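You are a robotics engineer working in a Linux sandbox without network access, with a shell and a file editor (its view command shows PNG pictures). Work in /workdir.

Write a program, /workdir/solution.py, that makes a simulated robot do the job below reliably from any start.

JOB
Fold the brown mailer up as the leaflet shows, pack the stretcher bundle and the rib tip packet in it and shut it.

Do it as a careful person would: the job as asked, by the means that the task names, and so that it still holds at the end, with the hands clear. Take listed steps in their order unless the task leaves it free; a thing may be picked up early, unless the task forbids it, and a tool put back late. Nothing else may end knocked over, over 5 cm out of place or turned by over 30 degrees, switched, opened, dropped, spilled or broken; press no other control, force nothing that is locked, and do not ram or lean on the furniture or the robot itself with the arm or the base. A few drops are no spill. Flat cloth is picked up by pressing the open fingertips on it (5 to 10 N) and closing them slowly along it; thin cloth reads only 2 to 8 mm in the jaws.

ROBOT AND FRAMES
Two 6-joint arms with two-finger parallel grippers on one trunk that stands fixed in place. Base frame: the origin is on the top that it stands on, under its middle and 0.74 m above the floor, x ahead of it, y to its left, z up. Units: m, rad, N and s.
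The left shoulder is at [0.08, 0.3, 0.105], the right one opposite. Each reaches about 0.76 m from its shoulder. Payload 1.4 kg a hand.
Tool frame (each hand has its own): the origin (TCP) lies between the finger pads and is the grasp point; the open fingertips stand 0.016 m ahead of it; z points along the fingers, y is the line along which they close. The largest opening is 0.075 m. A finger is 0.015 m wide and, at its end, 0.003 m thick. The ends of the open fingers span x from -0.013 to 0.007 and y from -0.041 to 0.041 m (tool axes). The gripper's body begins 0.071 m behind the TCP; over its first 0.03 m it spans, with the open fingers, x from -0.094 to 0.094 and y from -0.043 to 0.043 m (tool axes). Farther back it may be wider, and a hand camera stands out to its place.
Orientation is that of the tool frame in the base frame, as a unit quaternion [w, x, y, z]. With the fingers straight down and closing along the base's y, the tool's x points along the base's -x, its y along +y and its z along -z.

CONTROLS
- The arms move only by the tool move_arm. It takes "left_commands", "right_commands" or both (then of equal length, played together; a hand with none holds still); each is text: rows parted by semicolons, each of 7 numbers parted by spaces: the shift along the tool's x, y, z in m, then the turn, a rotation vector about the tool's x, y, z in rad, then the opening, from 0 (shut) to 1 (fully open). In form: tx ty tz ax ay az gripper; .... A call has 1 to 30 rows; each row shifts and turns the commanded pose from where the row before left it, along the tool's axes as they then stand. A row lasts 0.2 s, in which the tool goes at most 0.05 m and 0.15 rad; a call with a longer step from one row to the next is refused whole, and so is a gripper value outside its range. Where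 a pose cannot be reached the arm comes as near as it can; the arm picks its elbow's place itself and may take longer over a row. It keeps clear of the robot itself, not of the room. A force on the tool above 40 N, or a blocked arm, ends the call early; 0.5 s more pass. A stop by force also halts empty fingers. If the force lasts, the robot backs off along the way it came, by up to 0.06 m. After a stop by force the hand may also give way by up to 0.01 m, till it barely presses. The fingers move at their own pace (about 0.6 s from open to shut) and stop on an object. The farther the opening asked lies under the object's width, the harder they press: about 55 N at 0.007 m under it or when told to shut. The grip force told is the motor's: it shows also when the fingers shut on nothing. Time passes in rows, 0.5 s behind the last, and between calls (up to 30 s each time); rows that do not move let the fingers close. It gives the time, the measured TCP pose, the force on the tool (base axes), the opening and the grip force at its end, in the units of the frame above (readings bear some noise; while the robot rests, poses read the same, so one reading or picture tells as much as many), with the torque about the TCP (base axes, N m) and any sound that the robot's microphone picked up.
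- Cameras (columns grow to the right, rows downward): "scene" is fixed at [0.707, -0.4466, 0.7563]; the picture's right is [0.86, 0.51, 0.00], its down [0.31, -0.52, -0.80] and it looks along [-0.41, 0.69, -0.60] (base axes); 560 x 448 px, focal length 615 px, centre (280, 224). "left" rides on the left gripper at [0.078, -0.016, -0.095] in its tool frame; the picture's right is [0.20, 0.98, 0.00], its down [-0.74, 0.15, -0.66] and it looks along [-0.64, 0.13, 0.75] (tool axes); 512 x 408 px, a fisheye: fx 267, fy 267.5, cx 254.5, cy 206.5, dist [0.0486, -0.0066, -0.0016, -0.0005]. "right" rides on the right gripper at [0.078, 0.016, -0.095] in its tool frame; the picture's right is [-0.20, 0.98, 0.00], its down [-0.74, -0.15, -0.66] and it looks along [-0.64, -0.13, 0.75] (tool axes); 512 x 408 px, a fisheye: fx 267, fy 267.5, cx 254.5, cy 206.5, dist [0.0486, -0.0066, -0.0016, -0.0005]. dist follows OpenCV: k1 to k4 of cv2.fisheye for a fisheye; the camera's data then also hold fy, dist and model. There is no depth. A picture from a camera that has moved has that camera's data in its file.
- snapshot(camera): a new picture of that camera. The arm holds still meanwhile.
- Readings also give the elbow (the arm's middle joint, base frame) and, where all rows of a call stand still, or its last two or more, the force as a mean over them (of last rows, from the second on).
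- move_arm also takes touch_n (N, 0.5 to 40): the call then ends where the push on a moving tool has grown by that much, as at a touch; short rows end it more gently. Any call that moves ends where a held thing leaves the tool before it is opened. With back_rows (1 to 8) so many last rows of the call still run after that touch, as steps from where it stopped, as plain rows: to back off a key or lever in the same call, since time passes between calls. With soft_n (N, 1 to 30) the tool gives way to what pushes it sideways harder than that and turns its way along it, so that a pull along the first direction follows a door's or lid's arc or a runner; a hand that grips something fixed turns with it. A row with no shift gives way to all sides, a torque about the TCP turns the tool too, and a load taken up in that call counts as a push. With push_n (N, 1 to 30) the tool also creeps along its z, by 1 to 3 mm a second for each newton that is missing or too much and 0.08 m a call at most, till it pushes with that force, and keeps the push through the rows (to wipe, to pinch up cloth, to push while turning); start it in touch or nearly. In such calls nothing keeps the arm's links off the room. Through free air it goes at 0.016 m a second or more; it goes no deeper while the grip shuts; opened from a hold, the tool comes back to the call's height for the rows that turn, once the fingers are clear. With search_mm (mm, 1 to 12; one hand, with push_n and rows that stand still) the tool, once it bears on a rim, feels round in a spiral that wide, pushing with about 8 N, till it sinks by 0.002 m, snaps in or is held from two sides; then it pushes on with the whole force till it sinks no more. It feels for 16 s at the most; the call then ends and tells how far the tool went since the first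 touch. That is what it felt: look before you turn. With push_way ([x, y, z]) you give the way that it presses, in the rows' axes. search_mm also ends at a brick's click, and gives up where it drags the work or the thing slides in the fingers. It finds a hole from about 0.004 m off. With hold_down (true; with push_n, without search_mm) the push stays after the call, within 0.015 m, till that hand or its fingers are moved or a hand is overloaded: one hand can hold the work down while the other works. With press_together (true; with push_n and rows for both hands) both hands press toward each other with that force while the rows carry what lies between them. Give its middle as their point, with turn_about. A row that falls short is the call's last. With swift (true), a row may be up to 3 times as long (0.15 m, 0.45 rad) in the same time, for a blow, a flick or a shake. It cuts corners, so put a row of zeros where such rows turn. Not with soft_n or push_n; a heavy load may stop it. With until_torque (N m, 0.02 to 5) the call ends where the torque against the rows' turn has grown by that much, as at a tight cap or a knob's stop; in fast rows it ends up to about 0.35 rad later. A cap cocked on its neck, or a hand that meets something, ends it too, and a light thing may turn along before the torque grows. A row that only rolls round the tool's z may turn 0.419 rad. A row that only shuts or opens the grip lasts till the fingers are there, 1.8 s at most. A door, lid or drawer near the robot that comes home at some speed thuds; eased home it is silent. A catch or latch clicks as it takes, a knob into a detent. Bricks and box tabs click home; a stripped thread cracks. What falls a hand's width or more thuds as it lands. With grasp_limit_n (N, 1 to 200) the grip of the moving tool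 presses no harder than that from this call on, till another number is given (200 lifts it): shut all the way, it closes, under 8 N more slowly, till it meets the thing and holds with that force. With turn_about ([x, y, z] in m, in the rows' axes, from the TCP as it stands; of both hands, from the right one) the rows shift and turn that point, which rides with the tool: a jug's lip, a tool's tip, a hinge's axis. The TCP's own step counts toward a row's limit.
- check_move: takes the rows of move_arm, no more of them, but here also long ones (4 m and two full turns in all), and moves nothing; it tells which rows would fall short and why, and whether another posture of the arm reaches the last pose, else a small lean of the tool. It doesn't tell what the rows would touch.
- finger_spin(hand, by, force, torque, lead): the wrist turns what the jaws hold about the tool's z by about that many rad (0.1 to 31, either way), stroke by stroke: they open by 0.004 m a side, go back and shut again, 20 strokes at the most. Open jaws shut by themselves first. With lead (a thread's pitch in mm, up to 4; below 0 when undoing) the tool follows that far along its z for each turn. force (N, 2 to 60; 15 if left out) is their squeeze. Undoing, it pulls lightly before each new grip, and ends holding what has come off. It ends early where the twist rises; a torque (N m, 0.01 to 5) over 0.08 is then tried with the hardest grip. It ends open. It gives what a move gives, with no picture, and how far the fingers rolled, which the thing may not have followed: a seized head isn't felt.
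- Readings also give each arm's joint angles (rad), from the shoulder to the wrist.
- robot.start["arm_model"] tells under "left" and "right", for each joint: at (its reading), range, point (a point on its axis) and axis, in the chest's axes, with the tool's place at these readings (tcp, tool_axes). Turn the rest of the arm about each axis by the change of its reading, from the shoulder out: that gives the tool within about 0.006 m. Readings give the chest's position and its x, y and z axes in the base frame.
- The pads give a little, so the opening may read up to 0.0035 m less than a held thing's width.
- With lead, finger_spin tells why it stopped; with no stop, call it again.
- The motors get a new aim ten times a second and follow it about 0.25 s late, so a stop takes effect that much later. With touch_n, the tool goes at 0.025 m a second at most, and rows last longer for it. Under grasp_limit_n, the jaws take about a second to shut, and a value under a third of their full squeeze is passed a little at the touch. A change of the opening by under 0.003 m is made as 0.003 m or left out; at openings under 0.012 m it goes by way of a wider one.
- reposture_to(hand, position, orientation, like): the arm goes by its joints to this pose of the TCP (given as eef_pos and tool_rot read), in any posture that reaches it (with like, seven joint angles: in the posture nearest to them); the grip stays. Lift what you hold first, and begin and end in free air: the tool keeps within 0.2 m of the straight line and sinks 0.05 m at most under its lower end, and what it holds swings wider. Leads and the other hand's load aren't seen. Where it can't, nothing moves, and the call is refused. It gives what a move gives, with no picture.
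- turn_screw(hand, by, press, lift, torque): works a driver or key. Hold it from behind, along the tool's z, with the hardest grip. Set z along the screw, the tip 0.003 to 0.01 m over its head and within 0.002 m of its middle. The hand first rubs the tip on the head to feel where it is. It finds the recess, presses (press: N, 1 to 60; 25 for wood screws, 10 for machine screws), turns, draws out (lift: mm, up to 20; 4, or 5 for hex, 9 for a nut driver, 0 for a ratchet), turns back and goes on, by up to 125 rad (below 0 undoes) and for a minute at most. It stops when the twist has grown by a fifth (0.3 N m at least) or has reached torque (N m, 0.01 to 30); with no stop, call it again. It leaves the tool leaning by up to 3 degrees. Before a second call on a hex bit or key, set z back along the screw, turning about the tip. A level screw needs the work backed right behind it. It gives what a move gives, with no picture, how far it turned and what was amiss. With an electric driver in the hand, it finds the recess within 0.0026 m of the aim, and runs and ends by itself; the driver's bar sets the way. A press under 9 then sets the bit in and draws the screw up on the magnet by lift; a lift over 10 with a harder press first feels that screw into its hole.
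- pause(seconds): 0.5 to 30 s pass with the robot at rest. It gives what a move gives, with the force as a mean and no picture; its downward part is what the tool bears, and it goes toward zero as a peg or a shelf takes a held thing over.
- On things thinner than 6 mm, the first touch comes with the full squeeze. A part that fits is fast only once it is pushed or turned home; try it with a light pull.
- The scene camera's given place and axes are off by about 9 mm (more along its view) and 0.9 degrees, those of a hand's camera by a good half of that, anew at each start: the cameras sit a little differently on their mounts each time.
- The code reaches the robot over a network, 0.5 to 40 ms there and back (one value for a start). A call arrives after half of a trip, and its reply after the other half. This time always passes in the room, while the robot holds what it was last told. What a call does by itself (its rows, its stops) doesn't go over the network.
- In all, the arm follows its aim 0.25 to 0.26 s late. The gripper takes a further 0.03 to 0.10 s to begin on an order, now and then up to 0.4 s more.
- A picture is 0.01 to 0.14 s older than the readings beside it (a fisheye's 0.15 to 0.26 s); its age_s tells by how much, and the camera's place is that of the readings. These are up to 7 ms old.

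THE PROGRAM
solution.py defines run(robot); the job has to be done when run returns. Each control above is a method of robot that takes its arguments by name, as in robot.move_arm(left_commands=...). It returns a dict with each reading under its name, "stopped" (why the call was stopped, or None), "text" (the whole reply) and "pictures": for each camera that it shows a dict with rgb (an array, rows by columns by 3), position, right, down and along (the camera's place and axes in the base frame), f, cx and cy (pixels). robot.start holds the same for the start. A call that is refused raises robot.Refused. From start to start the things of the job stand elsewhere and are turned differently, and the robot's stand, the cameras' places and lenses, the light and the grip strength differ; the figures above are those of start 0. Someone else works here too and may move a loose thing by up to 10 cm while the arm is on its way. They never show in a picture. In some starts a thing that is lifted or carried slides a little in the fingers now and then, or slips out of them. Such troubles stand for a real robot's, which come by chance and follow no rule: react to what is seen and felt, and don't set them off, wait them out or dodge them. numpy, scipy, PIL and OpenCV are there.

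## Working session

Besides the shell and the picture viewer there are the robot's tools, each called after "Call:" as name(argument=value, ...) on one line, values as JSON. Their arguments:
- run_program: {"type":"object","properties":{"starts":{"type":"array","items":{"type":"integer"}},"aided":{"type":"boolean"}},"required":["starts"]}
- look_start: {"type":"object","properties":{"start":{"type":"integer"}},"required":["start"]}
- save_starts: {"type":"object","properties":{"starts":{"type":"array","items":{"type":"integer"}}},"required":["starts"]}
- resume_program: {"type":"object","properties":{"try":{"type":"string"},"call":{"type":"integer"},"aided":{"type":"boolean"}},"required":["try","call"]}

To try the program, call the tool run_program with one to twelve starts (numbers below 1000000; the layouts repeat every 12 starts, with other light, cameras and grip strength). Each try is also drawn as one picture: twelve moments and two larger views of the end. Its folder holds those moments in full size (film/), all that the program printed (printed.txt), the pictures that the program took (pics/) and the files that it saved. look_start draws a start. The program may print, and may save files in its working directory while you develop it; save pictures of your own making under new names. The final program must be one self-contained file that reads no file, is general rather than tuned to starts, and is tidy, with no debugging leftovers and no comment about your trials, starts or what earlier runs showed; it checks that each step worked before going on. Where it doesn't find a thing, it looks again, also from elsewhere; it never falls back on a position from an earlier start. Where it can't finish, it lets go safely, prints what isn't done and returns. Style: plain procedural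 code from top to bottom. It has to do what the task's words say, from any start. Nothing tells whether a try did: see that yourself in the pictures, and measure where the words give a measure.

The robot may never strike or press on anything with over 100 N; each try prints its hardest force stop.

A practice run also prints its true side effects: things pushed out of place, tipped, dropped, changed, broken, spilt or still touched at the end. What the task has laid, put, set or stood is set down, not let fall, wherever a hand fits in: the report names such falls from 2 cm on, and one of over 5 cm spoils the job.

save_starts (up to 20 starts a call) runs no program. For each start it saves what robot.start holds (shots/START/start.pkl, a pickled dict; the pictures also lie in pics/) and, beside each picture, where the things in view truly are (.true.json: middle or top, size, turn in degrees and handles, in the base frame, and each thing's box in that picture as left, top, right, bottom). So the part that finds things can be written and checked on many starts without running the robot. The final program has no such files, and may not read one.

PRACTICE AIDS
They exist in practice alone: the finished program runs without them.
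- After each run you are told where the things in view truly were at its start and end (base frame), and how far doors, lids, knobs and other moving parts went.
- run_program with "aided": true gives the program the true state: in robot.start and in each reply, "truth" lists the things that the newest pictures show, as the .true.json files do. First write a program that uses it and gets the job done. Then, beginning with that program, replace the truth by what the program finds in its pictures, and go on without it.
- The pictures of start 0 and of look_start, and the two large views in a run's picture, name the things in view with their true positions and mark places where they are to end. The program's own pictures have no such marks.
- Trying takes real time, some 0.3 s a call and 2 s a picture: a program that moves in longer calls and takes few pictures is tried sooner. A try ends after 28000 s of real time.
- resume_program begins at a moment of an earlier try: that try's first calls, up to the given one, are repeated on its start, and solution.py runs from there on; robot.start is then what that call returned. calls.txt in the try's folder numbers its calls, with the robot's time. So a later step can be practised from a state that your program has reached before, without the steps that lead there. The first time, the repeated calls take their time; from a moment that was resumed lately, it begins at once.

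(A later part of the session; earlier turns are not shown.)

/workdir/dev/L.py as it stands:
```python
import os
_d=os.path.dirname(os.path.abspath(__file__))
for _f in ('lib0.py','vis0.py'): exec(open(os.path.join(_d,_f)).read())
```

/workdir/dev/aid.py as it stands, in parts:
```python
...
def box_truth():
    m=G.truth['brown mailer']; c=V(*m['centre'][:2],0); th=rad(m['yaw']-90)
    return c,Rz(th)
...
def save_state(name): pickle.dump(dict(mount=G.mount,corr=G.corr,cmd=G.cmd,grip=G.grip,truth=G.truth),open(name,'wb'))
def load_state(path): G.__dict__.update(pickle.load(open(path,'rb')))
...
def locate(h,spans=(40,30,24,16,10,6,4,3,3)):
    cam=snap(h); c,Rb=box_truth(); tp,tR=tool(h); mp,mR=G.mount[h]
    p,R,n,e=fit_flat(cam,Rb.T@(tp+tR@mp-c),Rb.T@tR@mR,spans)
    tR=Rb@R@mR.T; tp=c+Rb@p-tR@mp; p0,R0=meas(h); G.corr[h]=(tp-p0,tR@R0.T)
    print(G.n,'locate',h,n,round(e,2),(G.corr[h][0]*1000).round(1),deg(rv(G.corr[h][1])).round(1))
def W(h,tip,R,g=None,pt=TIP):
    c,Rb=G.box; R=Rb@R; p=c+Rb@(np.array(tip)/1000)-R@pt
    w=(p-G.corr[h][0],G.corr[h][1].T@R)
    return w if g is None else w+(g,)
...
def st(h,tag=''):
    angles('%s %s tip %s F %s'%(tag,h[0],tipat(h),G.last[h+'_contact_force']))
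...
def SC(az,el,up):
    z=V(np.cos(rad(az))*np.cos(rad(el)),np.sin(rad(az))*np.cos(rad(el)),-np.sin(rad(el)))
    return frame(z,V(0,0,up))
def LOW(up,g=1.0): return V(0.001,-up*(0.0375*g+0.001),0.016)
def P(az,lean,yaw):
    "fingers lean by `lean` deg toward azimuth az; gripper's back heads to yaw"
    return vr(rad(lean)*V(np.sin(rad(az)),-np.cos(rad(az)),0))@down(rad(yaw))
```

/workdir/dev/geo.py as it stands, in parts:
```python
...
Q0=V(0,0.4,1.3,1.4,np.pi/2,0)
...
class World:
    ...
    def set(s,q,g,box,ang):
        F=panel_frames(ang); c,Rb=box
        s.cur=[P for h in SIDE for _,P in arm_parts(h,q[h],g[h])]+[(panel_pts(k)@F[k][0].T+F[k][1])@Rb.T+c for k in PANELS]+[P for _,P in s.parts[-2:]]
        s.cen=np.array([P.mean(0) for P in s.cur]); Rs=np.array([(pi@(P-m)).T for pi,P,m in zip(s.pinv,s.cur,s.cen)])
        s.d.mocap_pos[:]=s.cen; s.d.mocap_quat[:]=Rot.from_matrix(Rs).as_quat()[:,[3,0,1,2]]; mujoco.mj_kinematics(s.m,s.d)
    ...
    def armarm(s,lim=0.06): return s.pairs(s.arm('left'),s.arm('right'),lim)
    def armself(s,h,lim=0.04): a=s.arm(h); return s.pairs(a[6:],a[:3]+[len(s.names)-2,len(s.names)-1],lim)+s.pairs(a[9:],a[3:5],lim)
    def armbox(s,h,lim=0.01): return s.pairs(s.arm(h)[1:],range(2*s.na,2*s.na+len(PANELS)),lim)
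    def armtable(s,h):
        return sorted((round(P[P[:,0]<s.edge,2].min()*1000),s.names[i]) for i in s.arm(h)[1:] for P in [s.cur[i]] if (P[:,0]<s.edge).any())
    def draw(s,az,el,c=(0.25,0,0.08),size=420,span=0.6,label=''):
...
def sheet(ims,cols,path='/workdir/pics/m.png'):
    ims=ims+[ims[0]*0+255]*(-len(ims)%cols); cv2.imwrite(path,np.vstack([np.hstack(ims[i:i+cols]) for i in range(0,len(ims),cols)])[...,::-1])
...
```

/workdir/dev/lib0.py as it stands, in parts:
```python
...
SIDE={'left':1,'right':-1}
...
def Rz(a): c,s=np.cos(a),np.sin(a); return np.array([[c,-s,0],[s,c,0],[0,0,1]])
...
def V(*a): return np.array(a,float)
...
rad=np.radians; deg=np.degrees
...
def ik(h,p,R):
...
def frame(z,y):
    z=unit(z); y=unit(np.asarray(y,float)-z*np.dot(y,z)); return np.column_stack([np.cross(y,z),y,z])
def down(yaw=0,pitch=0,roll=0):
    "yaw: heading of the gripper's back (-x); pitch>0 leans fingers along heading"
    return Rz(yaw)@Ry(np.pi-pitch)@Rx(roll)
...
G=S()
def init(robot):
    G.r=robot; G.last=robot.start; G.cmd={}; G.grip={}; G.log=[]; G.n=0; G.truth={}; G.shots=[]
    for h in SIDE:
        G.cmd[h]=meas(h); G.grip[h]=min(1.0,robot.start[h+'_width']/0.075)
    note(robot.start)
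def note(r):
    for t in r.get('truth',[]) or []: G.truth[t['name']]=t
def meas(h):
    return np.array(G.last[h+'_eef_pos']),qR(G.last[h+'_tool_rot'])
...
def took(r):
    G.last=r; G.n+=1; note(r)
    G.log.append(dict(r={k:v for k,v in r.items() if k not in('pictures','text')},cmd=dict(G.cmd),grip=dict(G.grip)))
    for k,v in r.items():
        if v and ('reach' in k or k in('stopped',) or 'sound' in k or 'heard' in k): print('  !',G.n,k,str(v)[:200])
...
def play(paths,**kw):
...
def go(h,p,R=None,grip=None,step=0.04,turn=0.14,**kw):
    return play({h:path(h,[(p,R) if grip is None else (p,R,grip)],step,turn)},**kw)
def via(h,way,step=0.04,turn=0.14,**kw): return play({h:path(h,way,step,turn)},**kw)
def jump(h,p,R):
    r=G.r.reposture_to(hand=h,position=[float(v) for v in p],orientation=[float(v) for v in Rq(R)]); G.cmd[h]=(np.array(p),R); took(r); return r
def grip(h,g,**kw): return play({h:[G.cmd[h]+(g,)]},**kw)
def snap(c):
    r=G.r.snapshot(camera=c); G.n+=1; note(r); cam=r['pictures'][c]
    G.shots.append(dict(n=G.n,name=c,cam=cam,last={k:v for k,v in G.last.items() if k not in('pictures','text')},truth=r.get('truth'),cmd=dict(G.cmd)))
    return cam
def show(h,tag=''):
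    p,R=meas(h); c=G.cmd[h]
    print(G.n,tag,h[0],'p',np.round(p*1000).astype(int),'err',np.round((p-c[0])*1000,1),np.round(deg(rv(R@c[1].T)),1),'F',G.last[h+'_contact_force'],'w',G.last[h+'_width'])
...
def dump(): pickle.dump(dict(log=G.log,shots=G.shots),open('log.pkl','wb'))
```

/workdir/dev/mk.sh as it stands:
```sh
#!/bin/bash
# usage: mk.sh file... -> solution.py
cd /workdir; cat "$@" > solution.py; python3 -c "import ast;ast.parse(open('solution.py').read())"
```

View /workdir/pics/m.png

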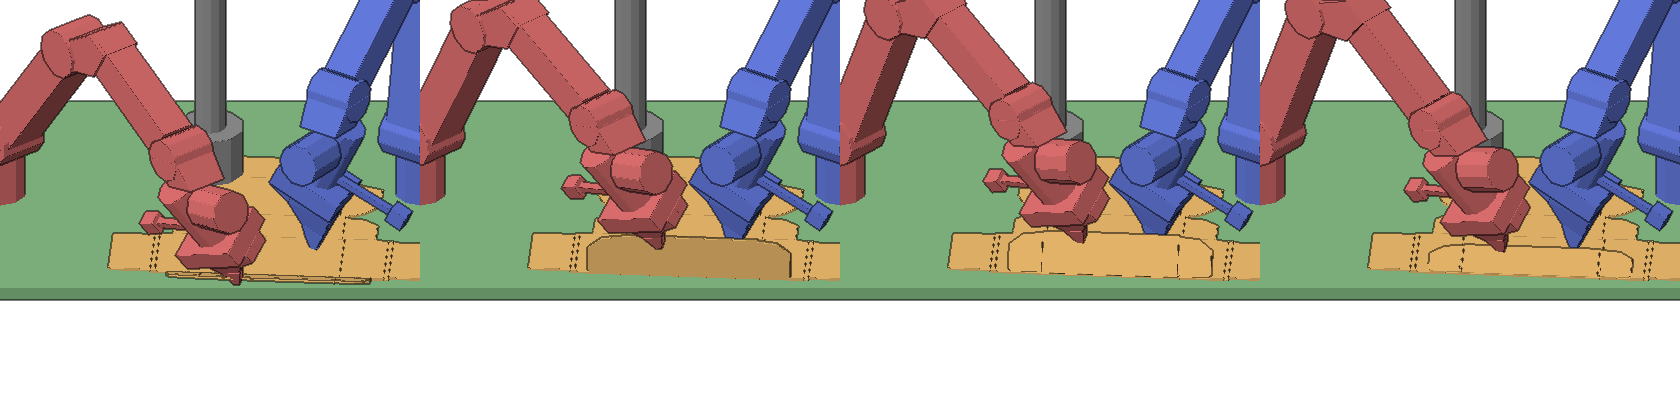

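```bash
cd /workdir/dev; cat > t1.py <<'EOF'
from geo import *
w=World(); G.box=(V(0.247,0.088,0),Rz(rad(-4))); G.corr={h:(np.zeros(3),np.eye(3)) for h in SIDE}
ims=[]
RL=P(-120,35,-120); 
for a,el in ((25,20),(60,25),(90,30),(135,45),(170,50)):
    RR=SC(125,el,1)
    tip=(54+45*np.cos(rad(a))+6*np.sin(rad(a)),-45,45*np.sin(rad(a))-6*np.cos(rad(a)))
    ql,ml=ik('left',*W('left',(-15,50,3),RL)); qr,mr=ik('right',*W('right',tip,RR))
    w.set({'left':ql,'right':qr},{'left':0,'right':0},G.box,{'fw':a}); print(a,round(ml,2),round(mr,2),qr.round(2),w.armarm()[:2],w.armbox('right')[:3],w.armbox('left')[:3],w.armself('left')[:1],w.armself('right')[:1])
    ims.append(w.draw(180,30))
sheet(ims,5)
EOF
python3 t1.py
cat > e8.py <<'EOF'
def run(robot):
    init(robot); load_state('/workdir/runs/011_start5/state.pkl'); G.truth={}; note(robot.start); l,r='left','right'
    for h in SIDE: G.cmd[h]=meas(h)
    G.grip={l:0,r:1}; snap('scene'); G.box=box_truth()
    try:
        R=SC(90,20,1); pt=LOW(1)
        via(r,[W(r,(110,-190,0),R,pt=pt),W(r,(130,-190,60),R,pt=pt)])
        go(l,meas(l)[0]+V(0,0,0.04)); R=P(-120,35,-120)
        via(l,[W(l,(-5,50,40),R,1)]); locate(l)
        via(l,[W(l,(-5,50,15),R,0),W(l,(-5,50,-22),R)],step=0.01); st(l)
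        R=SC(125,20,1); via(r,[W(r,(150,-90,40),R,1)]); locate(r)
        def arc(a,rr=45): return W(r,(54+rr*np.cos(rad(a))+6*np.sin(rad(a)),-45,rr*np.sin(rad(a))-6*np.cos(rad(a))),SC(125,np.interp(a,[25,90,135,170],[20,30,45,50]),1),0)
        via(r,[W(r,(140,-70,0),R,0),arc(10)],step=0.01); st(r); a0=10
        for top in (90,120,150,180,210):
            via(r,[arc(a) for a in np.arange(a0,top+1,5)],step=0.01); snap(l); st(r,'top%d'%top)
            a0=25+top//6
            via(r,[arc(a) for a in np.arange(top,a0-1,-10)],step=0.02); st(r,'back')
        snap('scene')
        save_state('state.pkl')
    finally: dump()
EOF
cd ..; dev/mk.sh dev/lib0.py dev/vis0.py dev/aid.py dev/e8.py
```

```text
25 0.34 0.32 [ 0.48  1.    1.21  1.09  0.35 -0.17] [] [(-4, 'R.f0+', 'fw'), (-1, 'R.f1+', 'fw'), (0, 'R.f1-', 'fw')] [(-2, 'L.f0+', 'base'), (-2, 'L.f0-', 'base')] [] []
60 0.34 0.4 [ 0.51  0.85  1.33  1.01  0.44 -0.06] [] [(2, 'R.f0+', 'fw'), (3, 'R.f0-', 'fw'), (6, 'R.f1+', 'fw')] [(-2, 'L.f0+', 'base'), (-2, 'L.f0-', 'base')] [] []
90 0.34 0.49 [0.56 0.72 1.47 0.92 0.52 0.04] [] [(1, 'R.f0+', 'fw'), (2, 'R.f0-', 'fw')] [(-2, 'L.f0+', 'base'), (-2, 'L.f0-', 'base'), (7, 'L.plate', 'fw')] [] []
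135 0.34 0.71 [0.68 0.57 1.61 0.83 0.79 0.19] [] [(0, 'R.f0+', 'fw'), (1, 'R.f0-', 'fw')] [(-5, 'L.f1+', 'fw'), (-2, 'L.f0+', 'base'), (-2, 'L.f0-', 'base')] [] []
170 0.34 0.79 [0.73 0.55 1.69 0.74 0.89 0.25] [] [(1, 'R.f0-', 'fw'), (2, 'R.f0+', 'fw'), (9, 'R.f0-', 'base')] [(-2, 'L.f0+', 'base'), (-2, 'L.f0+', 'fw'), (-2, 'L.f0-', 'base')] [] []
```

Call:
resume_program(try="runs/011_start5", call=35, aided=true)

```text
start 5: the program ran to its end; ended at 134 s after 26 calls; force stops 1, the hardest at 42 N; side effects: spares box is still touched; picture: runs/012_start5/film.png
truly, at the start (base frame, m): brown mailer middle [0.166, 0.118, 0.002], turned 87.0 degrees; stretcher bundle middle [0.071, 0.634, 0.018], turned 77.0 degrees; brown mailer inside top [0.162, 0.118, 0.003], turned 87.0 degrees; rib tip packet middle [0.034, 0.496, 0.019], turned -12.0 degrees; brown mailer right front ear middle [0.258, 0.234, 0.002], turned to -0.0 degrees (shut 90.0, open 0.0); brown mailer right inner wall middle [0.178, 0.319, 0.002], turned to 0.0 degrees (shut 90.0, open 0.0); brown mailer right wall top middle [0.176, 0.285, 0.002], turned to 0.0 degrees (shut 90.0, open 0.0); brown mailer right outer wall middle [0.174, 0.25, 0.002], turned to -0.0 degrees (shut 90.0, open 0.0); brown mailer front wall middle [0.251, 0.113, 0.002], turned to 0.0 degrees (shut 90.0, open 0.0); brown mailer right back ear middle [0.09, 0.244, 0.002], turned to 0.0 degrees (shut 90.0, open 0.0); brown mailer left inner wall middle [0.154, -0.084, 0.002], turned to 0.0 degrees (shut 90.0, open 0.0); brown mailer left front ear middle [0.243, -0.008, 0.002], turned to -0.0 degrees (shut 90.0, open 0.0); brown mailer left wall top middle [0.156, -0.049, 0.002],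 turned to 0.0 degrees (shut 90.0, open 0.0); brown mailer back wall middle [0.081, 0.123, 0.002], turned to -0.0 degrees (shut 90.0, open 0.0); brown mailer left outer wall middle [0.158, -0.015, 0.002], turned to -0.0 degrees (shut 90.0, open 0.0); brown mailer right lid wing middle [0.004, 0.24, 0.002], turned to 0.0 degrees (shut 90.0, open 0.0)
truly, at the end (base frame, m): brown mailer middle [0.186, 0.112, 0.002], turned 46.0 degrees; stretcher bundle middle [0.071, 0.634, 0.018], turned 77.0 degrees; brown mailer inside top [0.183, 0.115, 0.003], turned 46.0 degrees; rib tip packet middle [0.034, 0.496, 0.019], turned -12.0 degrees; brown mailer right outer wall middle [0.278, 0.208, 0.002], turned to 0.0 degrees (shut 90.0, open 0.0); brown mailer front wall middle [0.247, 0.053, 0.006], turned to 8.4 degrees (shut 90.0, open 0.0); brown mailer right front ear middle [0.331, 0.141, 0.006], turned to 0.0 degrees (shut 90.0, open 0.0); brown mailer right wall top middle [0.303, 0.233, 0.002], turned to 0.0 degrees (shut 90.0, open 0.0); brown mailer back wall middle [0.125, 0.172, 0.002], turned to -0.0 degrees (shut 90.0, open 0.0); brown mailer right back ear middle [0.21, 0.258, 0.002], turned to 0.1 degrees (shut 90.0, open 0.0); brown mailer right inner wall middle [0.326, 0.257, 0.002], turned to 0.0 degrees (shut 90.0, open 0.0); brown mailer left front ear middle [0.161, -0.032, 0.009], turned to 6.6 degrees (shut 90.0, open 0.0); brown mailer left outer wall middle [0.094, 0.017, 0.002], turned to 0.0 degrees (shut 90.0, open 0.0); brown mailer right lid wing middle [0.143, 0.312, 0.002], turned to 0.0 degrees (shut 90.0, open 0.0); brown mailer lid middle [0.064, 0.231, 0.002], turned to 0.0 degrees (shut 90.0, open 0.0); brown mailer left back ear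 middle [0.041, 0.084, 0.002], turned to 0.1 degrees (shut 90.0, open 0.0)
truly, parts that move: brown mailer right front ear turns from 90 (shut) to 0 (open) degrees: -0 at the start, -0 to -0 on the way, 0 at the end; brown mailer right inner wall turns from 90 (shut) to 0 (open) degrees: 0 at the start, 0 to 0 on the way, 0 at the end; brown mailer right wall top turns from 90 (shut) to 0 (open) degrees: 0 at the start, 0 to 0 on the way, 0 at the end; brown mailer right outer wall turns from 90 (shut) to 0 (open) degrees: -0 at the start, -0 to 0.4 on the way, 0 at the end; brown mailer front wall turns from 90 (shut) to 0 (open) degrees: 0 at the start, 0 to 48.7 on the way, 8.4 at the end; brown mailer right back ear turns from 90 (shut) to 0 (open) degrees: 0 at the start, 0 to 0.1 on the way, 0.1 at the end; brown mailer left inner wall turns from 90 (shut) to 0 (open) degrees: 0 at the start, 0 to 0 on the way, 0 at the end; brown mailer left front ear turns from 90 (shut) to 0 (open) degrees: -0 at the start, -0 to 20 on the way, 6.6 at the end
5 locate left 137 0.23 [ 6.6 -0.  -3.9] [ 2.3 -0.9 -2.8]
  ! 6 stopped stopped in row 7 (left hand): the force on the tool passed its limit at 42 N (the readings are from after the stop); the commanded pose is now the measured one
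6  l tip [-12.8  48.    3.6] F [0.4, 1.7, 4.0] box [0.247, 0.088, 0.002] 86.0 0 fw=22 lfe=7
  ! 7 right hand out of reach, approached as far as the arm can row 5 (row 5: joint 4 at its end (1 is at the shoulder); short by 0.005 m and 0.035 rad)
8 locate right 40 0.17 [18.  -4.7  9. ] [ 0.9  0.4 -2.2]
9  r tip [ 94.4 -49.4 -11. ] F [6.5, 0.5, -2.0] box [0.247, 0.088, 0.002] 86.0 0 fw=22 lfe=7
11 top90 r tip [ 69.  -53.2  28.6] F [7.4, -0.9, -1.4] box [0.233, 0.086, 0.005] 79.0 4 bw=4 fw=43 lfe=7
12 back r tip [ 87.5 -48.6  17.5] F [-7.0, -1.4, -0.3] box [0.236, 0.086, 0.003] 80.0 1 bw=1 fw=28 lfe=7
14 top120 r tip [ 42.9 -54.2  27.2] F [7.5, -0.3, -1.7] box [0.21, 0.093, 0.004] 64.0 2 bw=2 fw=39 lfe=7
15 back r tip [ 81.1 -48.2  25.1] F [-8.6, -1.7, 1.2] box [0.22, 0.09, 0.002] 68.0 0 fw=23 lfe=7
17 top150 r tip [ 23.1 -52.6  19.5] F [5.5, 1.0, -0.5] box [0.189, 0.111, 0.002] 49.0 0 fw=25 lfe=7
18 back r tip [ 79.9 -48.5  26.2] F [-9.3, -1.4, 0.7] box [0.189, 0.11, 0.002] 49.0 0 fw=22 lfe=7
20 top180 r tip [  7.  -42.9  16.4] F [5.0, 0.5, 5.3] box [0.186, 0.113, 0.002] 46.0 0 lfe=7
21 back r tip [ 76.7 -47.   32.6] F [3.1, 1.3, 0.0] box [0.186, 0.113, 0.002] 46.0 0 fw=10 lfe=7
24 top210 r tip [  5.8 -44.5  13.7] F [1.6, -5.0, 12.9] box [0.186, 0.113, 0.002] 46.0 0 lfe=7
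25 back r tip [ 76.9 -46.3  32. ] F [-10.2, -2.8, 1.4] box [0.186, 0.112, 0.002] 46.0 0 fw=8 lfe=7
```

```bash
cd /workdir; cat >> dev/aid.py <<'EOF'
def hold(h,f=20,n=8):
    way=[float(v) for v in G.cmd[h][1].T@V(0,0,-1)]
    r=play({h:[G.cmd[h]]*n},push_n=f,push_way=way,hold_down=True); print('   ',r['text'][:300].replace('\n',' | ')); return r
EOF
sed -i 's/via(l,\[W(l,(-5,50,15),R,0),W(l,(-5,50,-22),R)\],step=0.01); st(l)/via(l,[W(l,(0,40,15),R,0),W(l,(0,40,2),R)],step=0.01); hold(l,22); st(l)/; s/R=SC(125,20,1); via(r,\[W(r,(150,-90,40),R,1)\])/R=SC(125,20,1); via(r,[W(r,(140,-110,40),SC(100,25,1),1)])/' dev/e8.py; cat dev/e8.py | sed -n 8,12p; dev/mk.sh dev/lib0.py dev/vis0.py dev/aid.py dev/e8.py
```

```text
        go(l,meas(l)[0]+V(0,0,0.04)); R=P(-120,35,-120)
        via(l,[W(l,(-5,50,40),R,1)]); locate(l)
        via(l,[W(l,(0,40,15),R,0),W(l,(0,40,2),R)],step=0.01); hold(l,22); st(l)
        R=SC(125,20,1); via(r,[W(r,(140,-110,40),SC(100,25,1),1)]); locate(r)
        def arc(a,rr=45): return W(r,(54+rr*np.cos(rad(a))+6*np.sin(rad(a)),-45,rr*np.sin(rad(a))-6*np.cos(rad(a))),SC(125,np.interp(a,[25,90,135,170],[20,30,45,50]),1),0)
```

Call:
resume_program(try="runs/011_start5", call=35, aided=true)

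```text
start 5: the program ran to its end; ended at 135 s after 27 calls; force stops 0; side effects: spares box is still touched; picture: runs/013_start5/film.png
truly, at the start (base frame, m): brown mailer middle [0.166, 0.118, 0.002], turned 87.0 degrees; stretcher bundle middle [0.071, 0.634, 0.018], turned 77.0 degrees; brown mailer inside top [0.162, 0.118, 0.003], turned 87.0 degrees; rib tip packet middle [0.034, 0.496, 0.019], turned -12.0 degrees; brown mailer right front ear middle [0.258, 0.234, 0.002], turned to -0.0 degrees (shut 90.0, open 0.0); brown mailer right inner wall middle [0.178, 0.319, 0.002], turned to 0.0 degrees (shut 90.0, open 0.0); brown mailer right wall top middle [0.176, 0.285, 0.002], turned to 0.0 degrees (shut 90.0, open 0.0); brown mailer right outer wall middle [0.174, 0.25, 0.002], turned to -0.0 degrees (shut 90.0, open 0.0); brown mailer front wall middle [0.251, 0.113, 0.002], turned to 0.0 degrees (shut 90.0, open 0.0); brown mailer right back ear middle [0.09, 0.244, 0.002], turned to 0.0 degrees (shut 90.0, open 0.0); brown mailer left inner wall middle [0.154, -0.084, 0.002], turned to 0.0 degrees (shut 90.0, open 0.0); brown mailer left front ear middle [0.243, -0.008, 0.002], turned to -0.0 degrees (shut 90.0, open 0.0); brown mailer left wall top middle [0.156, -0.049, 0.002], turned to 0.0 degrees (shut 90.0, open 0.0); brown mailer back wall middle [0.081, 0.123, 0.002], turned to -0.0 degrees (shut 90.0, open 0.0); brown mailer left outer wall middle [0.158, -0.015, 0.002], turned to -0.0 degrees (shut 90.0, open 0.0); brown mailer right lid wing middle [0.004, 0.24, 0.002], turned to 0.0 degrees (shut 90.0, open 0.0)
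truly, at the end (base frame, m): brown mailer middle [0.225, 0.078, 0.002], turned 75.0 degrees; stretcher bundle middle [0.071, 0.634, 0.018], turned 77.0 degrees; brown mailer inside top [0.221, 0.079, 0.003], turned 75.0 degrees; rib tip packet middle [0.034, 0.496, 0.019], turned -12.0 degrees; brown mailer front wall middle [0.303, 0.057, 0.018], turned to 30.8 degrees (shut 90.0, open 0.0); brown mailer right outer wall middle [0.259, 0.206, 0.002], turned to 0.0 degrees (shut 90.0, open 0.0); brown mailer back wall middle [0.142, 0.1, 0.002], turned to 0.0 degrees (shut 90.0, open 0.0); brown mailer right front ear middle [0.333, 0.175, 0.017], turned to -0.0 degrees (shut 90.0, open 0.0); brown mailer right back ear middle [0.175, 0.217, 0.002], turned to 0.1 degrees (shut 90.0, open 0.0); brown mailer right wall top middle [0.268, 0.24, 0.002], turned to -0.0 degrees (shut 90.0, open 0.0); brown mailer left front ear middle [0.269, -0.059, 0.019], turned to 6.6 degrees (shut 90.0, open 0.0); brown mailer right inner wall middle [0.277, 0.273, 0.002], turned to -0.0 degrees (shut 90.0, open 0.0); brown mailer lid middle [0.061, 0.122, 0.002], turned to -0.0 degrees (shut 90.0, open 0.0); brown mailer left outer wall middle [0.19, -0.05, 0.002], turned to 0.0 degrees (shut 90.0, open 0.0); brown mailer right lid wing middle [0.09, 0.231, 0.002], turned to 0.0 degrees (shut 90.0, open 0.0); brown mailer left back ear middle [0.112, -0.017, 0.002], turned to 0.0 degrees (shut 90.0, open 0.0)
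truly, parts that move: brown mailer right front ear turns from 90 (shut) to 0 (open) degrees: -0 at the start, -0 to -0 on the way, -0 at the end; brown mailer right inner wall turns from 90 (shut) to 0 (open) degrees: 0 at the start, 0 to 0 on the way, -0 at the end; brown mailer right wall top turns from 90 (shut) to 0 (open) degrees: 0 at the start, 0 to 0 on the way, -0 at the end; brown mailer right outer wall turns from 90 (shut) to 0 (open) degrees: -0 at the start, -0 to -0 on the way, 0 at the end; brown mailer front wall turns from 90 (shut) to 0 (open) degrees: 0 at the start, 0 to 76.1 on the way, 30.8 at the end; brown mailer right back ear turns from 90 (shut) to 0 (open) degrees: 0 at the start, 0 to 0.1 on the way, 0.1 at the end; brown mailer left inner wall turns from 90 (shut) to 0 (open) degrees: 0 at the start, 0 to 0 on the way, 0 at the end; brown mailer left front ear turns from 90 (shut) to 0 (open) degrees: -0 at the start, -0 to 12.5 on the way, 6.6 at the end
5 locate left 140 0.22 [ 7.8 -0.6 -3. ] [ 2.  -0.8 -2.8]
    time_s: 90.9 | left_eef_pos: [0.2462, 0.1341, 0.0203] | left_tool_rot: [0.157, 0.821, 0.468, -0.287] | left_contact_force: [0.1, 6.4, 23.3] | left_mean force: [-0.08, 6.24, 23.08] | left_still pressing with: 22 | left_moment: [0.26, 0.04, -0.07] | left_width: 0.0 | left_gripper_force: 40.4 | left_joint angles: [0.452
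7  l tip [ 0.8 41.1  2.8] F [0.1, 6.4, 23.3] box [0.247, 0.088, 0.002] 87.0 0 fw=22 lfe=7
9 locate right 32 0.26 [ -0.5 -17.3   2.5] [1.7 0.2 0.3]
10  r tip [ 98.2 -44.1  -1.1] F [7.7, 0.8, -2.3] box [0.247, 0.088, 0.002] 87.0 0 fw=22 lfe=7
12 top90 r tip [ 80.5 -47.7  39.9] F [9.9, -1.2, -1.5] box [0.244, 0.086, 0.002] 85.0 0 fw=49 lfe=7
13 back r tip [ 92.2 -45.3  26.7] F [-6.4, -1.5, -1.2] box [0.244, 0.086, 0.002] 85.0 0 fw=33 lfe=7
15 top120 r tip [ 63.7 -43.9  43.4] F [9.2, 0.1, 0.9] box [0.241, 0.085, 0.002] 84.0 0 fw=64 lfe=7
16 back r tip [ 85.1 -44.6  32.9] F [0.0, -0.6, -0.9] box [0.239, 0.084, 0.002] 83.0 0 fw=39 lfe=7
18 top150 r tip [ 49.5 -39.8  32.6] F [8.6, 0.8, 1.9] box [0.237, 0.083, 0.002] 82.0 0 fw=74 lfe=7
19 back r tip [ 83.7 -44.4  36.9] F [-7.1, -1.4, 0.8] box [0.232, 0.081, 0.002] 79.0 0 fw=37 lfe=7
21 top180 r tip [ 38.1 -38.4  16.2] F [9.5, -0.3, 2.0] box [0.232, 0.081, 0.002] 79.0 0 fw=76 lfe=7
22 back r tip [ 78.4 -44.2  43.2] F [-10.2, -1.8, 1.0] box [0.225, 0.078, 0.002] 75.0 0 fw=40 lfe=7
25 top210 r tip [ 10.7 -41.    9.2] F [0.4, -1.9, 7.0] box [0.225, 0.078, 0.002] 75.0 0 fw=28 lfe=7
26 back r tip [ 79.3 -42.9  42.5] F [-7.5, -1.4, 0.2] box [0.225, 0.078, 0.002] 75.0 0 fw=31 lfe=7
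```

```bash
cd /workdir/dev; cat >> aid.py <<'EOF'
def FW(a,u,Y,lean,n=0,dz=0):
    "TCP pose (box frame, mm) pinching the front wall at angle a"
    U=V(np.cos(rad(a)),0,np.sin(rad(a))); N=V(-U[2],0,U[0])
    return V(54,Y,1.5+dz)+u*U+n*N,frame(-U*np.cos(rad(lean))+V(0,1,0)*np.sin(rad(lean)),N)
Z3=np.zeros(3)
EOF
cat > t1.py <<'EOF'
from geo import *
w=World(); G.box=(V(0.247,0.088,0),Rz(rad(-4))); G.corr={h:(np.zeros(3),np.eye(3)) for h in SIDE}
ims=[]
for a,u in ((23,100),(23,45),(60,45),(90,45),(120,45),(150,45)):
    ql=Q0; qr,mr=ik('right',*W('right',*FW(a,u,-20,50),pt=Z3))
    w.set({'left':ql,'right':qr},{'left':0,'right':0.04},G.box,{'fw':a}); print(a,round(mr,2),qr.round(2),w.armarm()[:2],w.armbox('right')[:4],w.armtable('right')[:1],w.armself('right')[:1])
    ims.append(w.draw(180,30))
sheet(ims,3)
EOF
python3 t1.py
cat > e9.py <<'EOF'
def run(robot):
    init(robot); load_state('/workdir/runs/011_start5/state.pkl'); G.truth={}; note(robot.start); l,r='left','right'
    for h in SIDE: G.cmd[h]=meas(h)
    G.grip={l:0,r:1}; snap('scene'); G.box=box_truth()
    try:
        R=SC(90,20,1); pt=LOW(1)
        via(r,[W(r,(110,-190,0),R,pt=pt),W(r,(130,-190,60),R,pt=pt)])
        go(l,meas(l)[0]+V(0,0,0.08)); via(l,[W(l,(40,190,130),P(-90,20,90),1)])
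        G.corr[r]=(V(0.003,-0.003,0),np.eye(3))
        w=lambda a,u,Y,g,dz=0: W(r,*FW(a,u,Y,50,dz=dz),g,pt=Z3)
        via(r,[w(23,95,-75,0.6)]); snap(r); via(r,[w(23,45,-20,0.6)],step=0.01); grip(r,0); st(r,'pinched'); a0=23
        for top in (60,90,120,150):
            via(r,[w(a,45,-20,0,-8) for a in np.arange(a0,top+1,5)],step=0.01); a0=top; snap(l); st(r,'top%d'%top); show(r)
        took(robot.pause(seconds=1))
        via(r,[w(a,45,-20,0,-4) for a in np.arange(150,69,-10)],step=0.01); grip(r,0.8); st(r,'open')
        via(r,[w(70,100,-70,0.8)]); st(r,'away')
        snap('scene')
        save_state('state.pkl')
    finally: dump()
EOF
cd ..; dev/mk.sh dev/lib0.py dev/vis0.py dev/aid.py dev/e9.py
```

```text
23 -0.22 [ 0.5   1.45  0.24  1.76  0.27 -0.64] [] [] [(70, 'R.sh')] []
23 0.22 [ 0.56  1.04  1.13  1.07  0.26 -0.42] [] [(0, 'R.f0+', 'fw'), (0, 'R.f0-', 'fw'), (0, 'R.f1+', 'fw'), (0, 'R.f1-', 'fw')] [(10, 'R.f0-')] []
60 0.64 [ 0.67  0.53  1.71  0.43  0.67 -0.35] [] [(0, 'R.f0+', 'fw'), (0, 'R.f0-', 'fw'), (0, 'R.f1+', 'fw'), (0, 'R.f1-', 'fw')] [(25, 'R.f0-')] []
90 0.97 [ 0.85  0.23  2.08  0.07  1.09 -0.45] [] [(0, 'R.f0+', 'fw'), (0, 'R.f0-', 'fw'), (0, 'R.f1+', 'fw'), (0, 'R.f1-', 'fw')] [(31, 'R.f0+')] []
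120 0.66 [ 1.1   0.12  2.39 -0.36  1.56 -0.65] [] [(0, 'R.f0+', 'fw'), (0, 'R.f0-', 'fw'), (0, 'R.f1+', 'fw'), (0, 'R.f1-', 'fw')] [(14, 'R.cam')] []
150 0.45 [ 1.32  0.37  2.6  -1.04  1.99 -1.  ] [] [(-10, 'R.cam', 'low'), (-5, 'R.cam', 'lwt'), (-1, 'R.cam', 'liw'), (0, 'R.f0+', 'fw')] [(-7, 'R.cam')] []
```

Call:
resume_program(try="runs/011_start5", call=35, aided=true)

```text
start 5: the program ran to its end; ended at 103 s after 21 calls; force stops 0; side effects: none; picture: runs/014_start5/film.png
truly, at the start (base frame, m): brown mailer middle [0.166, 0.118, 0.002], turned 87.0 degrees; stretcher bundle middle [0.071, 0.634, 0.018], turned 77.0 degrees; brown mailer inside top [0.162, 0.118, 0.003], turned 87.0 degrees; rib tip packet middle [0.034, 0.496, 0.019], turned -12.0 degrees; brown mailer right front ear middle [0.258, 0.234, 0.002], turned to -0.0 degrees (shut 90.0, open 0.0); brown mailer right inner wall middle [0.178, 0.319, 0.002], turned to 0.0 degrees (shut 90.0, open 0.0); brown mailer right wall top middle [0.176, 0.285, 0.002], turned to 0.0 degrees (shut 90.0, open 0.0); brown mailer right outer wall middle [0.174, 0.25, 0.002], turned to -0.0 degrees (shut 90.0, open 0.0); brown mailer front wall middle [0.251, 0.113, 0.002], turned to 0.0 degrees (shut 90.0, open 0.0); brown mailer right back ear middle [0.09, 0.244, 0.002], turned to 0.0 degrees (shut 90.0, open 0.0); brown mailer left inner wall middle [0.154, -0.084, 0.002], turned to 0.0 degrees (shut 90.0, open 0.0); brown mailer left front ear middle [0.243, -0.008, 0.002], turned to -0.0 degrees (shut 90.0, open 0.0); brown mailer left wall top middle [0.156, -0.049, 0.002], turned to 0.0 degrees (shut 90.0, open 0.0); brown mailer back wall middle [0.081, 0.123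, 0.002], turned to -0.0 degrees (shut 90.0, open 0.0); brown mailer left outer wall middle [0.158, -0.015, 0.002], turned to -0.0 degrees (shut 90.0, open 0.0); brown mailer right lid wing middle [0.004, 0.24, 0.002], turned to 0.0 degrees (shut 90.0, open 0.0)
truly, at the end (base frame, m): brown mailer middle [0.239, 0.09, 0.002], turned 80.0 degrees; stretcher bundle middle [0.071, 0.634, 0.018], turned 77.0 degrees; brown mailer inside top [0.235, 0.091, 0.003], turned 80.0 degrees; rib tip packet middle [0.034, 0.496, 0.019], turned -12.0 degrees; brown mailer left front ear middle [0.287, -0.041, 0.027], turned to 7.0 degrees (shut 90.0, open 0.0); brown mailer front wall middle [0.311, 0.077, 0.026], turned to 52.1 degrees (shut 90.0, open 0.0); brown mailer right front ear middle [0.331, 0.197, 0.025], turned to -0.0 degrees (shut 90.0, open 0.0); brown mailer left outer wall middle [0.216, -0.041, 0.002], turned to -0.0 degrees (shut 90.0, open 0.0); brown mailer right outer wall middle [0.261, 0.221, 0.002], turned to 0.0 degrees (shut 90.0, open 0.0); brown mailer back wall middle [0.154, 0.105, 0.002], turned to 0.0 degrees (shut 90.0, open 0.0); brown mailer left wall top middle [0.21, -0.075, 0.002], turned to 0.0 degrees (shut 90.0, open 0.0); brown mailer right wall top middle [0.267, 0.255, 0.002], turned to -0.0 degrees (shut 90.0, open 0.0); brown mailer right back ear middle [0.176, 0.224, 0.002], turned to 0.7 degrees (shut 90.0, open 0.0); brown mailer left inner wall middle [0.204, -0.109, 0.002], turned to 0.0 degrees (shut 90.0, open 0.0); brown mailer left back ear middle [0.135, -0.015, 0.002], turned to 0.0 degrees (shut 90.0, open 0.0); brown mailer right inner wall middle [0.273, 0.289, 0.002], turned to -0.0 degrees (shut 90.0, open 0.0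)
truly, parts that move: brown mailer right front ear turns from 90 (shut) to 0 (open) degrees: -0 at the start, -0 to -0 on the way, -0 at the end; brown mailer right inner wall turns from 90 (shut) to 0 (open) degrees: 0 at the start, 0 to 0 on the way, -0 at the end; brown mailer right wall top turns from 90 (shut) to 0 (open) degrees: 0 at the start, 0 to 0 on the way, -0 at the end; brown mailer right outer wall turns from 90 (shut) to 0 (open) degrees: -0 at the start, -0 to 0.7 on the way, 0 at the end; brown mailer front wall turns from 90 (shut) to 0 (open) degrees: 0 at the start, 0 to 95.6 on the way, 52.1 at the end; brown mailer right back ear turns from 90 (shut) to 0 (open) degrees: 0 at the start, 0 to 0.7 on the way, 0.7 at the end; brown mailer left inner wall turns from 90 (shut) to 0 (open) degrees: 0 at the start, 0 to 0 on the way, 0 at the end; brown mailer left front ear turns from 90 (shut) to 0 (open) degrees: -0 at the start, -0 to 12.5 on the way, 7 at the end
  ! 4 left hand out of reach, approached as far as the arm can row 4 (row 4: joint 6 at its end (1 is at the shoulder); short by 0.012 m and 0.122 rad)
  ! 5 right hand out of reach, approached as far as the arm can row 7 (row 7: joint 4 at its end (1 is at the shoulder); short by 0.019 m and 0.122 rad)
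8 pinched r tip [ 76.1 -14.7  12.9] F [-2.3, 0.1, 0.0] box [0.245, 0.088, 0.002] 87.0 0 fw=19 lfe=7
10 top60 r tip [ 65.1 -10.8  31.7] F [7.0, 2.4, 2.6] box [0.239, 0.087, 0.002] 88.0 1 bw=1 fw=51 lfe=7
10  r p [315  66  42] err [-5.2  0.7 10.3] [0.3 4.1 0.3] F [7.0, 2.4, 2.6] w 0.0024
12 top90 r tip [63.7 -3.9 44.3] F [6.7, 0.2, 4.0] box [0.255, 0.092, 0.002] 88.0 0 fw=87 lfe=7
12  r p [307  73  57] err [10.4  6.1 18.2] [ 1.9  2.2 -1.5] F [6.7, 0.2, 4.0] w 0.0024
  ! 13 right hand out of reach, approached as far as the arm can row 4 (row 4: the arm would meet the other arm; short by 0.005 m and 0.087 rad)
14 top120 r tip [72.5 -4.1 47.1] F [10.1, 1.9, 0.4] box [0.271, 0.093, 0.003] 85.0 1 fw=95 lfe=7
14  r p [313  73  59] err [0. 0. 0.] [0. 0. 0.] F [10.1, 1.9, 0.4] w 0.0024
  ! 15 right hand out of reach, approached as far as the arm can row 1 (row 1: the arm would meet the other arm; short by 0.009 m and 0.087 rad)
16 top150 r tip [72.5 -4.1 47. ] F [10.1, 2.6, 1.6] box [0.271, 0.093, 0.003] 85.0 1 fw=95 lfe=7
16  r p [313  73  59] err [0. 0. 0.] [0. 0. 0.] F [10.1, 2.6, 1.6] w 0.0024
  ! 18 right hand out of reach, approached as far as the arm can row 1 (row 1: the arm would meet the other arm; short by 0.009 m and 0.14 rad)
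19 open r tip [ 91.2 -10.3  46.8] F [12.4, 2.8, -0.2] box [0.258, 0.093, 0.002] 84.0 0 fw=52 lfe=7
20 away r tip [ 57.5 -67.4  67.2] F [-6.8, -3.0, -1.9] box [0.239, 0.09, 0.002] 80.0 0 fw=52 lfe=7
```

```bash
cd /workdir/dev
sed -i 's/def FW(a,u,Y,lean,n=0,dz=0):/def FW(a,u,Y,lean,n=0,dz=0,s=1):/; s/V(0,1,0)\*np.sin(rad(lean)),N)/V(0,1,0)*np.sin(rad(lean)),s*N)/' aid.py
cat > t1.py <<'EOF'
from geo import *
w=World(); G.box=(V(0.239,0.09,0),Rz(rad(-10))); G.corr={h:(np.zeros(3),np.eye(3)) for h in SIDE}
ql=ik('left',V(0.2,0.55,0.12),down(rad(50)))[0]
for s in (1,-1):
  for lean in (20,35,50):
    print(s,lean)
    for a,u in ((52,85),(52,45),(90,45),(130,45),(160,45)):
        qr,mr=ik('right',*W('right',*FW(a,u,-20,lean,s=s),pt=Z3))
        w.set({'left':ql,'right':qr},{'left':0,'right':0.04},G.box,{'fw':a}); print('  ',a,round(mr,2),qr.round(2),w.armarm()[:1],[p for p in w.armbox('right') if p[2]!='fw'][:1],w.armtable('right')[:1],w.armself('right')[:1])
EOF
python3 t1.py; tail -3 ../runs/014_start5/calls.txt
```

```text
1 20
   52 -0.28 [ 0.7   1.23  0.24  1.82  0.85 -0.64] [] [] [(56, 'R.f0+')] []
   52 0.13 [ 0.73  0.97  0.88  1.41  0.84 -0.58] [] [] [(21, 'R.f0-')] []
   90 0.73 [ 0.99  0.48  1.53  0.8   1.44 -0.38] [] [] [(30, 'R.f0+')] []
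   130 0.92 [ 1.33  0.4   1.89  0.37  2.19 -0.35] [] [] [(21, 'R.f0+')] []
   160 0.38 [ 1.5   0.6   2.05 -0.17  2.72 -0.57] [] [(-5, 'R.plate', 'bw')] [(-2, 'R.plate')] [(26, 'R.j4', 'pole')]
1 35
   52 0.43 [ 0.64  0.75  1.17  1.1   0.71 -0.48] [] [] [(56, 'R.f0+')] []
   52 0.65 [ 0.68  0.7   1.4   0.89  0.71 -0.42] [] [] [(22, 'R.f0-')] []
   90 1.12 [ 0.95  0.3   1.87  0.42  1.32 -0.38] [] [] [(30, 'R.f0+')] []
   130 0.85 [ 1.31  0.24  2.21 -0.08  2.06 -0.52] [] [] [(21, 'R.f0+')] []
   160 0.57 [ 1.49  0.54  2.36 -0.82  2.53 -0.93] [] [(-7, 'R.plate', 'bw')] [(-5, 'R.plate')] [(7, 'R.j4', 'trunk')]
1 50
   52 0.57 [ 0.6   0.53  1.64  0.51  0.6  -0.23] [] [] [(59, 'R.f0+')] []
   52 0.59 [ 0.64  0.51  1.81  0.3   0.62 -0.16] [] [(4, 'R.cam', 'lfe')] [(23, 'R.f0-')] []
   90 0.89 [ 0.89  0.18  2.16 -0.    1.19 -0.34] [] [(4, 'R.cam', 'lfe')] [(31, 'R.f0+')] []
   130 0.59 [ 1.25  0.16  2.46 -0.51  1.87 -0.65] [] [(4, 'R.cam', 'lfe')] [(7, 'R.cam')] []
   160 0.28 [ 1.44  0.55  2.56 -1.26  2.26 -1.11] [] [(-16, 'R.cam', 'low')] [(-13, 'R.cam')] [(8, 'R.j6', 'trunk')]
-1 20
   52 -0.33 [0.6  0.72 1.3  1.35 0.86 2.38] [] [] [(57, 'R.f0-')] []
   52 -0.38 [0.65 0.67 1.5  1.16 0.85 2.44] [] [(0, 'R.f1-', 'lfe')] [(22, 'R.f0+')] []
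   90 -0.61 [0.9  0.25 1.98 0.6  1.41 2.67] [] [(2, 'R.f2+', 'lfe')] [(31, 'R.f0+')] []
   130 -0.65 [1.25 0.17 2.31 0.12 2.15 2.71] [] [(2, 'R.f2+', 'lfe')] [(21, 'R.f0-')] []
   160 -0.39 [ 1.44  0.44  2.47 -0.53  2.68  2.45] [] [(-15, 'R.plate', 'low')] [(-12, 'R.plate')] [(9, 'R.j6', 'trunk')]
-1 35
   52 -0.49 [0.58 0.53 1.7  0.88 0.7  2.55] [] [] [(59, 'R.f0-')] []
   52 -0.56 [0.62 0.52 1.86 0.67 0.7  2.62] [] [(0, 'R.f1+', 'lfe')] [(14, 'R.f2+')] []
   90 -0.62 [0.84 0.17 2.25 0.19 1.27 2.67] [] [(0, 'R.f1+', 'lfe')] [(32, 'R.f0+')] []
   130 -0.45 [ 1.16  0.14  2.56 -0.38  1.96  2.51] [] [(0, 'R.f1+', 'lfe')] [(12, 'R.plate')] []
   160 -0.04 [ 1.34  0.52  2.68 -1.21  2.39  2.1 ] [] [(-25, 'R.plate', 'low')] [(-22, 'R.plate')] [(38, 'R.j6', 'trunk')]
-1 50
   52 -0.8 [0.57 0.4  2.07 0.25 0.59 2.86] [] [(0, 'R.f1+', 'lfe')] [(24, 'R.f2+')] []
   52 -0.88 [0.62 0.43 2.21 0.02 0.61 2.94] [] [(-23, 'R.plate', 'lfe')] [(-10, 'R.plate')] []
   90 -0.67 [ 0.8   0.2   2.47 -0.31  1.13  2.73] [] [(-23, 'R.plate', 'lfe')] [(8, 'R.f2+')] []
   130 -0.32 [ 1.05  0.26  2.7  -0.88  1.7   2.38] [] [(-23, 'R.plate', 'lfe')] [(-12, 'R.plate')] []
   160 -0.07 [ 1.18  0.67  2.75 -1.61  2.01  1.95] [] [(-36, 'R.plate', 'low')] [(-33, 'R.plate')] []
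54 102.1 s move_arm
55 103.5 s move_arm
56 103.5 s snapshot
```

```bash
cd /workdir/dev; cat > e10.py <<'EOF'
def run(robot):
    init(robot); load_state('/workdir/runs/014_start5/state.pkl'); G.truth={}; note(robot.start); l,r='left','right'
    for h in SIDE: G.cmd[h]=meas(h)
    G.box=box_truth()
    try:
        go(r,meas(r)[0]+V(0,0,0.03)); jump(l,V(0.2,0.55,0.12),down(rad(50)))
        w=lambda a,u,Y,g,dz=0: W(r,*FW(a,u,Y,35,dz=dz),g,pt=Z3)
        via(r,[w(52,90,-45,0.6)]); a0=52
        for top,wait,back in ((125,0,68),(125,25,70),(150,0,82)):
            via(r,[w(a0,42,-10,0.6)],step=0.01); grip(r,0); st(r,'pinched')
            via(r,[w(a,42,-10,0,-12) for a in np.arange(a0,top+1,4)],step=0.01); st(r,'top%d'%top); show(r)
            if wait: took(robot.pause(seconds=wait)); st(r,'waited')
            via(r,[w(a,42,-10,0,-4) for a in np.linspace(top,back,8)],step=0.01); grip(r,0.6); st(r,'open'); a0=back; snap('scene'); G.box=box_truth()
        via(r,[w(a0,100,-50,0.6)]); st(r,'away'); took(robot.pause(seconds=25)); st(r,'later')
        snap('scene')
        save_state('state.pkl')
    finally: dump()
EOF
cd ..; dev/mk.sh dev/lib0.py dev/vis0.py dev/aid.py dev/e10.py
```

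```text
(no output)
```

Call:
resume_program(try="runs/014_start5", call=56, aided=true)

```text
start 5: the program ran to its end; ended at 192 s after 25 calls; force stops 0; side effects: none; picture: runs/015_start5/film.png
truly, at the start (base frame, m): brown mailer middle [0.166, 0.118, 0.002], turned 87.0 degrees; stretcher bundle middle [0.071, 0.634, 0.018], turned 77.0 degrees; brown mailer inside top [0.162, 0.118, 0.003], turned 87.0 degrees; rib tip packet middle [0.034, 0.496, 0.019], turned -12.0 degrees; brown mailer right front ear middle [0.258, 0.234, 0.002], turned to -0.0 degrees (shut 90.0, open 0.0); brown mailer right inner wall middle [0.178, 0.319, 0.002], turned to 0.0 degrees (shut 90.0, open 0.0); brown mailer right wall top middle [0.176, 0.285, 0.002], turned to 0.0 degrees (shut 90.0, open 0.0); brown mailer right outer wall middle [0.174, 0.25, 0.002], turned to -0.0 degrees (shut 90.0, open 0.0); brown mailer front wall middle [0.251, 0.113, 0.002], turned to 0.0 degrees (shut 90.0, open 0.0); brown mailer right back ear middle [0.09, 0.244, 0.002], turned to 0.0 degrees (shut 90.0, open 0.0); brown mailer left inner wall middle [0.154, -0.084, 0.002], turned to 0.0 degrees (shut 90.0, open 0.0); brown mailer left front ear middle [0.243, -0.008, 0.002], turned to -0.0 degrees (shut 90.0, open 0.0); brown mailer left wall top middle [0.156, -0.049, 0.002], turned to 0.0 degrees (shut 90.0, open 0.0); brown mailer back wall middle [0.081, 0.123, 0.002], turned to -0.0 degrees (shut 90.0, open 0.0); brown mailer left outer wall middle [0.158, -0.015, 0.002], turned to -0.0 degrees (shut 90.0, open 0.0); brown mailer right lid wing middle [0.004, 0.24, 0.002], turned to 0.0 degrees (shut 90.0, open 0.0)
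truly, at the end (base frame, m): brown mailer middle [0.255, 0.102, 0.002], turned 90.0 degrees; stretcher bundle middle [0.071, 0.634, 0.018], turned 77.0 degrees; brown mailer inside top [0.251, 0.102, 0.003], turned 90.0 degrees; rib tip packet middle [0.034, 0.496, 0.019], turned -12.0 degrees; brown mailer front wall middle [0.315, 0.101, 0.032], turned to 80.3 degrees (shut 90.0, open 0.0); brown mailer left front ear middle [0.314, -0.02, 0.031], turned to -1.7 degrees (shut 90.0, open 0.0); brown mailer left outer wall middle [0.255, -0.031, 0.002], turned to 0.7 degrees (shut 90.0, open 0.0); brown mailer left wall top middle [0.254, -0.066, 0.002], turned to 1.1 degrees (shut 90.0, open 0.0); brown mailer left inner wall middle [0.254, -0.1, 0.004], turned to -0.0 degrees (shut 90.0, open 0.0); brown mailer back wall middle [0.17, 0.102, 0.002], turned to -0.1 degrees (shut 90.0, open 0.0); brown mailer right front ear middle [0.316, 0.222, 0.031], turned to -2.2 degrees (shut 90.0, open 0.0); brown mailer left back ear middle [0.171, -0.019, 0.002], turned to 1.3 degrees (shut 90.0, open 0.0); goods board middle [0.059, 0.59, 0.005], turned -15.0 degrees; brown mailer right outer wall middle [0.256, 0.234, 0.002], turned to 0.2 degrees (shut 90.0, open 0.0); brown mailer right back ear middle [0.172, 0.223, 0.002], turned to 0.6 degrees (shut 90.0, open 0.0); brown mailer right wall top middle [0.257, 0.269, 0.002], turned to 0.0 degrees (shut 90.0, open 0.0)
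truly, parts that move: brown mailer right front ear turns from 90 (shut) to 0 (open) degrees: -0 at the start, -11.1 to -0 on the way, -2.2 at the end; brown mailer right inner wall turns from 90 (shut) to 0 (open) degrees: 0 at the start, 0 to 0 on the way, -0 at the end; brown mailer right wall top turns from 90 (shut) to 0 (open) degrees: 0 at the start, 0 to 0 on the way, 0 at the end; brown mailer right outer wall turns from 90 (shut) to 0 (open) degrees: -0 at the start, -0 to 0.7 on the way, 0.2 at the end; brown mailer front wall turns from 90 (shut) to 0 (open) degrees: 0 at the start, 0 to 143.3 on the way, 80.3 at the end; brown mailer right back ear turns from 90 (shut) to 0 (open) degrees: 0 at the start, 0 to 0.7 on the way, 0.6 at the end; brown mailer left inner wall turns from 90 (shut) to 0 (open) degrees: 0 at the start, 0 to 0 on the way, -0 at the end; brown mailer left front ear turns from 90 (shut) to 0 (open) degrees: -0 at the start, -11.1 to 12.5 on the way, -1.7 at the end
5 pinched r tip [75.  -3.6 32.8] F [0.4, -0.1, 3.1] box [0.238, 0.09, 0.002] 80.0 0 fw=50 lfe=7
6 top125 r tip [43.2 19.8 46.9] F [-0.4, -0.6, 7.6] box [0.256, 0.11, 0.002] 81.0 0 fw=124 lfe=2 lwt=1
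6  r p [273 100  58] err [ 8.4 21.9 33.9] [ 6.7 -1.6  0.2] F [-0.4, -0.6, 7.6] w 0.0024
8 open r tip [68.4  0.7 32.3] F [0.0, 0.2, 1.7] box [0.245, 0.097, 0.002] 84.0 0 fw=63 lfe=4 lwt=1
11 pinched r tip [66.  -4.9 31.9] F [-1.1, -0.9, 0.9] box [0.245, 0.096, 0.002] 84.0 0 fw=66 lfe=4 lwt=1
12 top125 r tip [47.1  9.2 38.5] F [0.4, 0.5, 5.8] box [0.257, 0.107, 0.002] 87.0 0 fw=125 lfe=1 lwt=1
12  r p [281  99  50] err [ 9.5 12.1 25.7] [ 4.2 -1.2 -0.4] F [0.4, 0.5, 5.8] w 0.0021
13 waited r tip [47.3  9.4 38.2] F [-0.8, -1.4, 6.5] box [0.258, 0.108, 0.002] 87.0 0 fw=125 lfe=1 lwt=1
15 open r tip [69.2 -0.  29.8] F [-1.0, -0.3, 1.1] box [0.251, 0.101, 0.002] 87.0 0 fw=70 lbe=1 lfe=4 lwt=1
18 pinched r tip [64.  -3.7 31.1] F [-4.8, -4.0, -0.3] box [0.25, 0.1, 0.002] 88.0 0 fw=69 lbe=1 lfe=4 lwt=1
19 top150 r tip [38.7 10.6 42.1] F [-0.4, 1.0, 10.0] box [0.266, 0.116, 0.009] 89.0 8 bw=8 fw=143 lbe=1 lfe=-11 low=1 lwt=1 rfe=-11
19  r p [274 107  48] err [ 8.9 14.2 37.9] [ 6.6 -1.8 -1. ] F [-0.4, 1.0, 10.0] w 0.0028
21 open r tip [61.9 -2.4 30. ] F [-1.9, -1.8, -0.2] box [0.255, 0.102, 0.002] 90.0 0 fw=80 lbe=1 lfe=-2 lwt=1 rfe=-2
23 away r tip [ 65.2 -45.5  77.1] F [1.3, 2.1, -1.3] box [0.255, 0.102, 0.002] 90.0 0 fw=80 lbe=1 lfe=-2 lwt=1 rfe=-2
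24 later r tip [ 66.6 -45.4  80.4] F [-1.1, 0.6, -2.2] box [0.255, 0.102, 0.002] 90.0 0 fw=80 lbe=1 lfe=-2 lwt=1 rfe=-2
```

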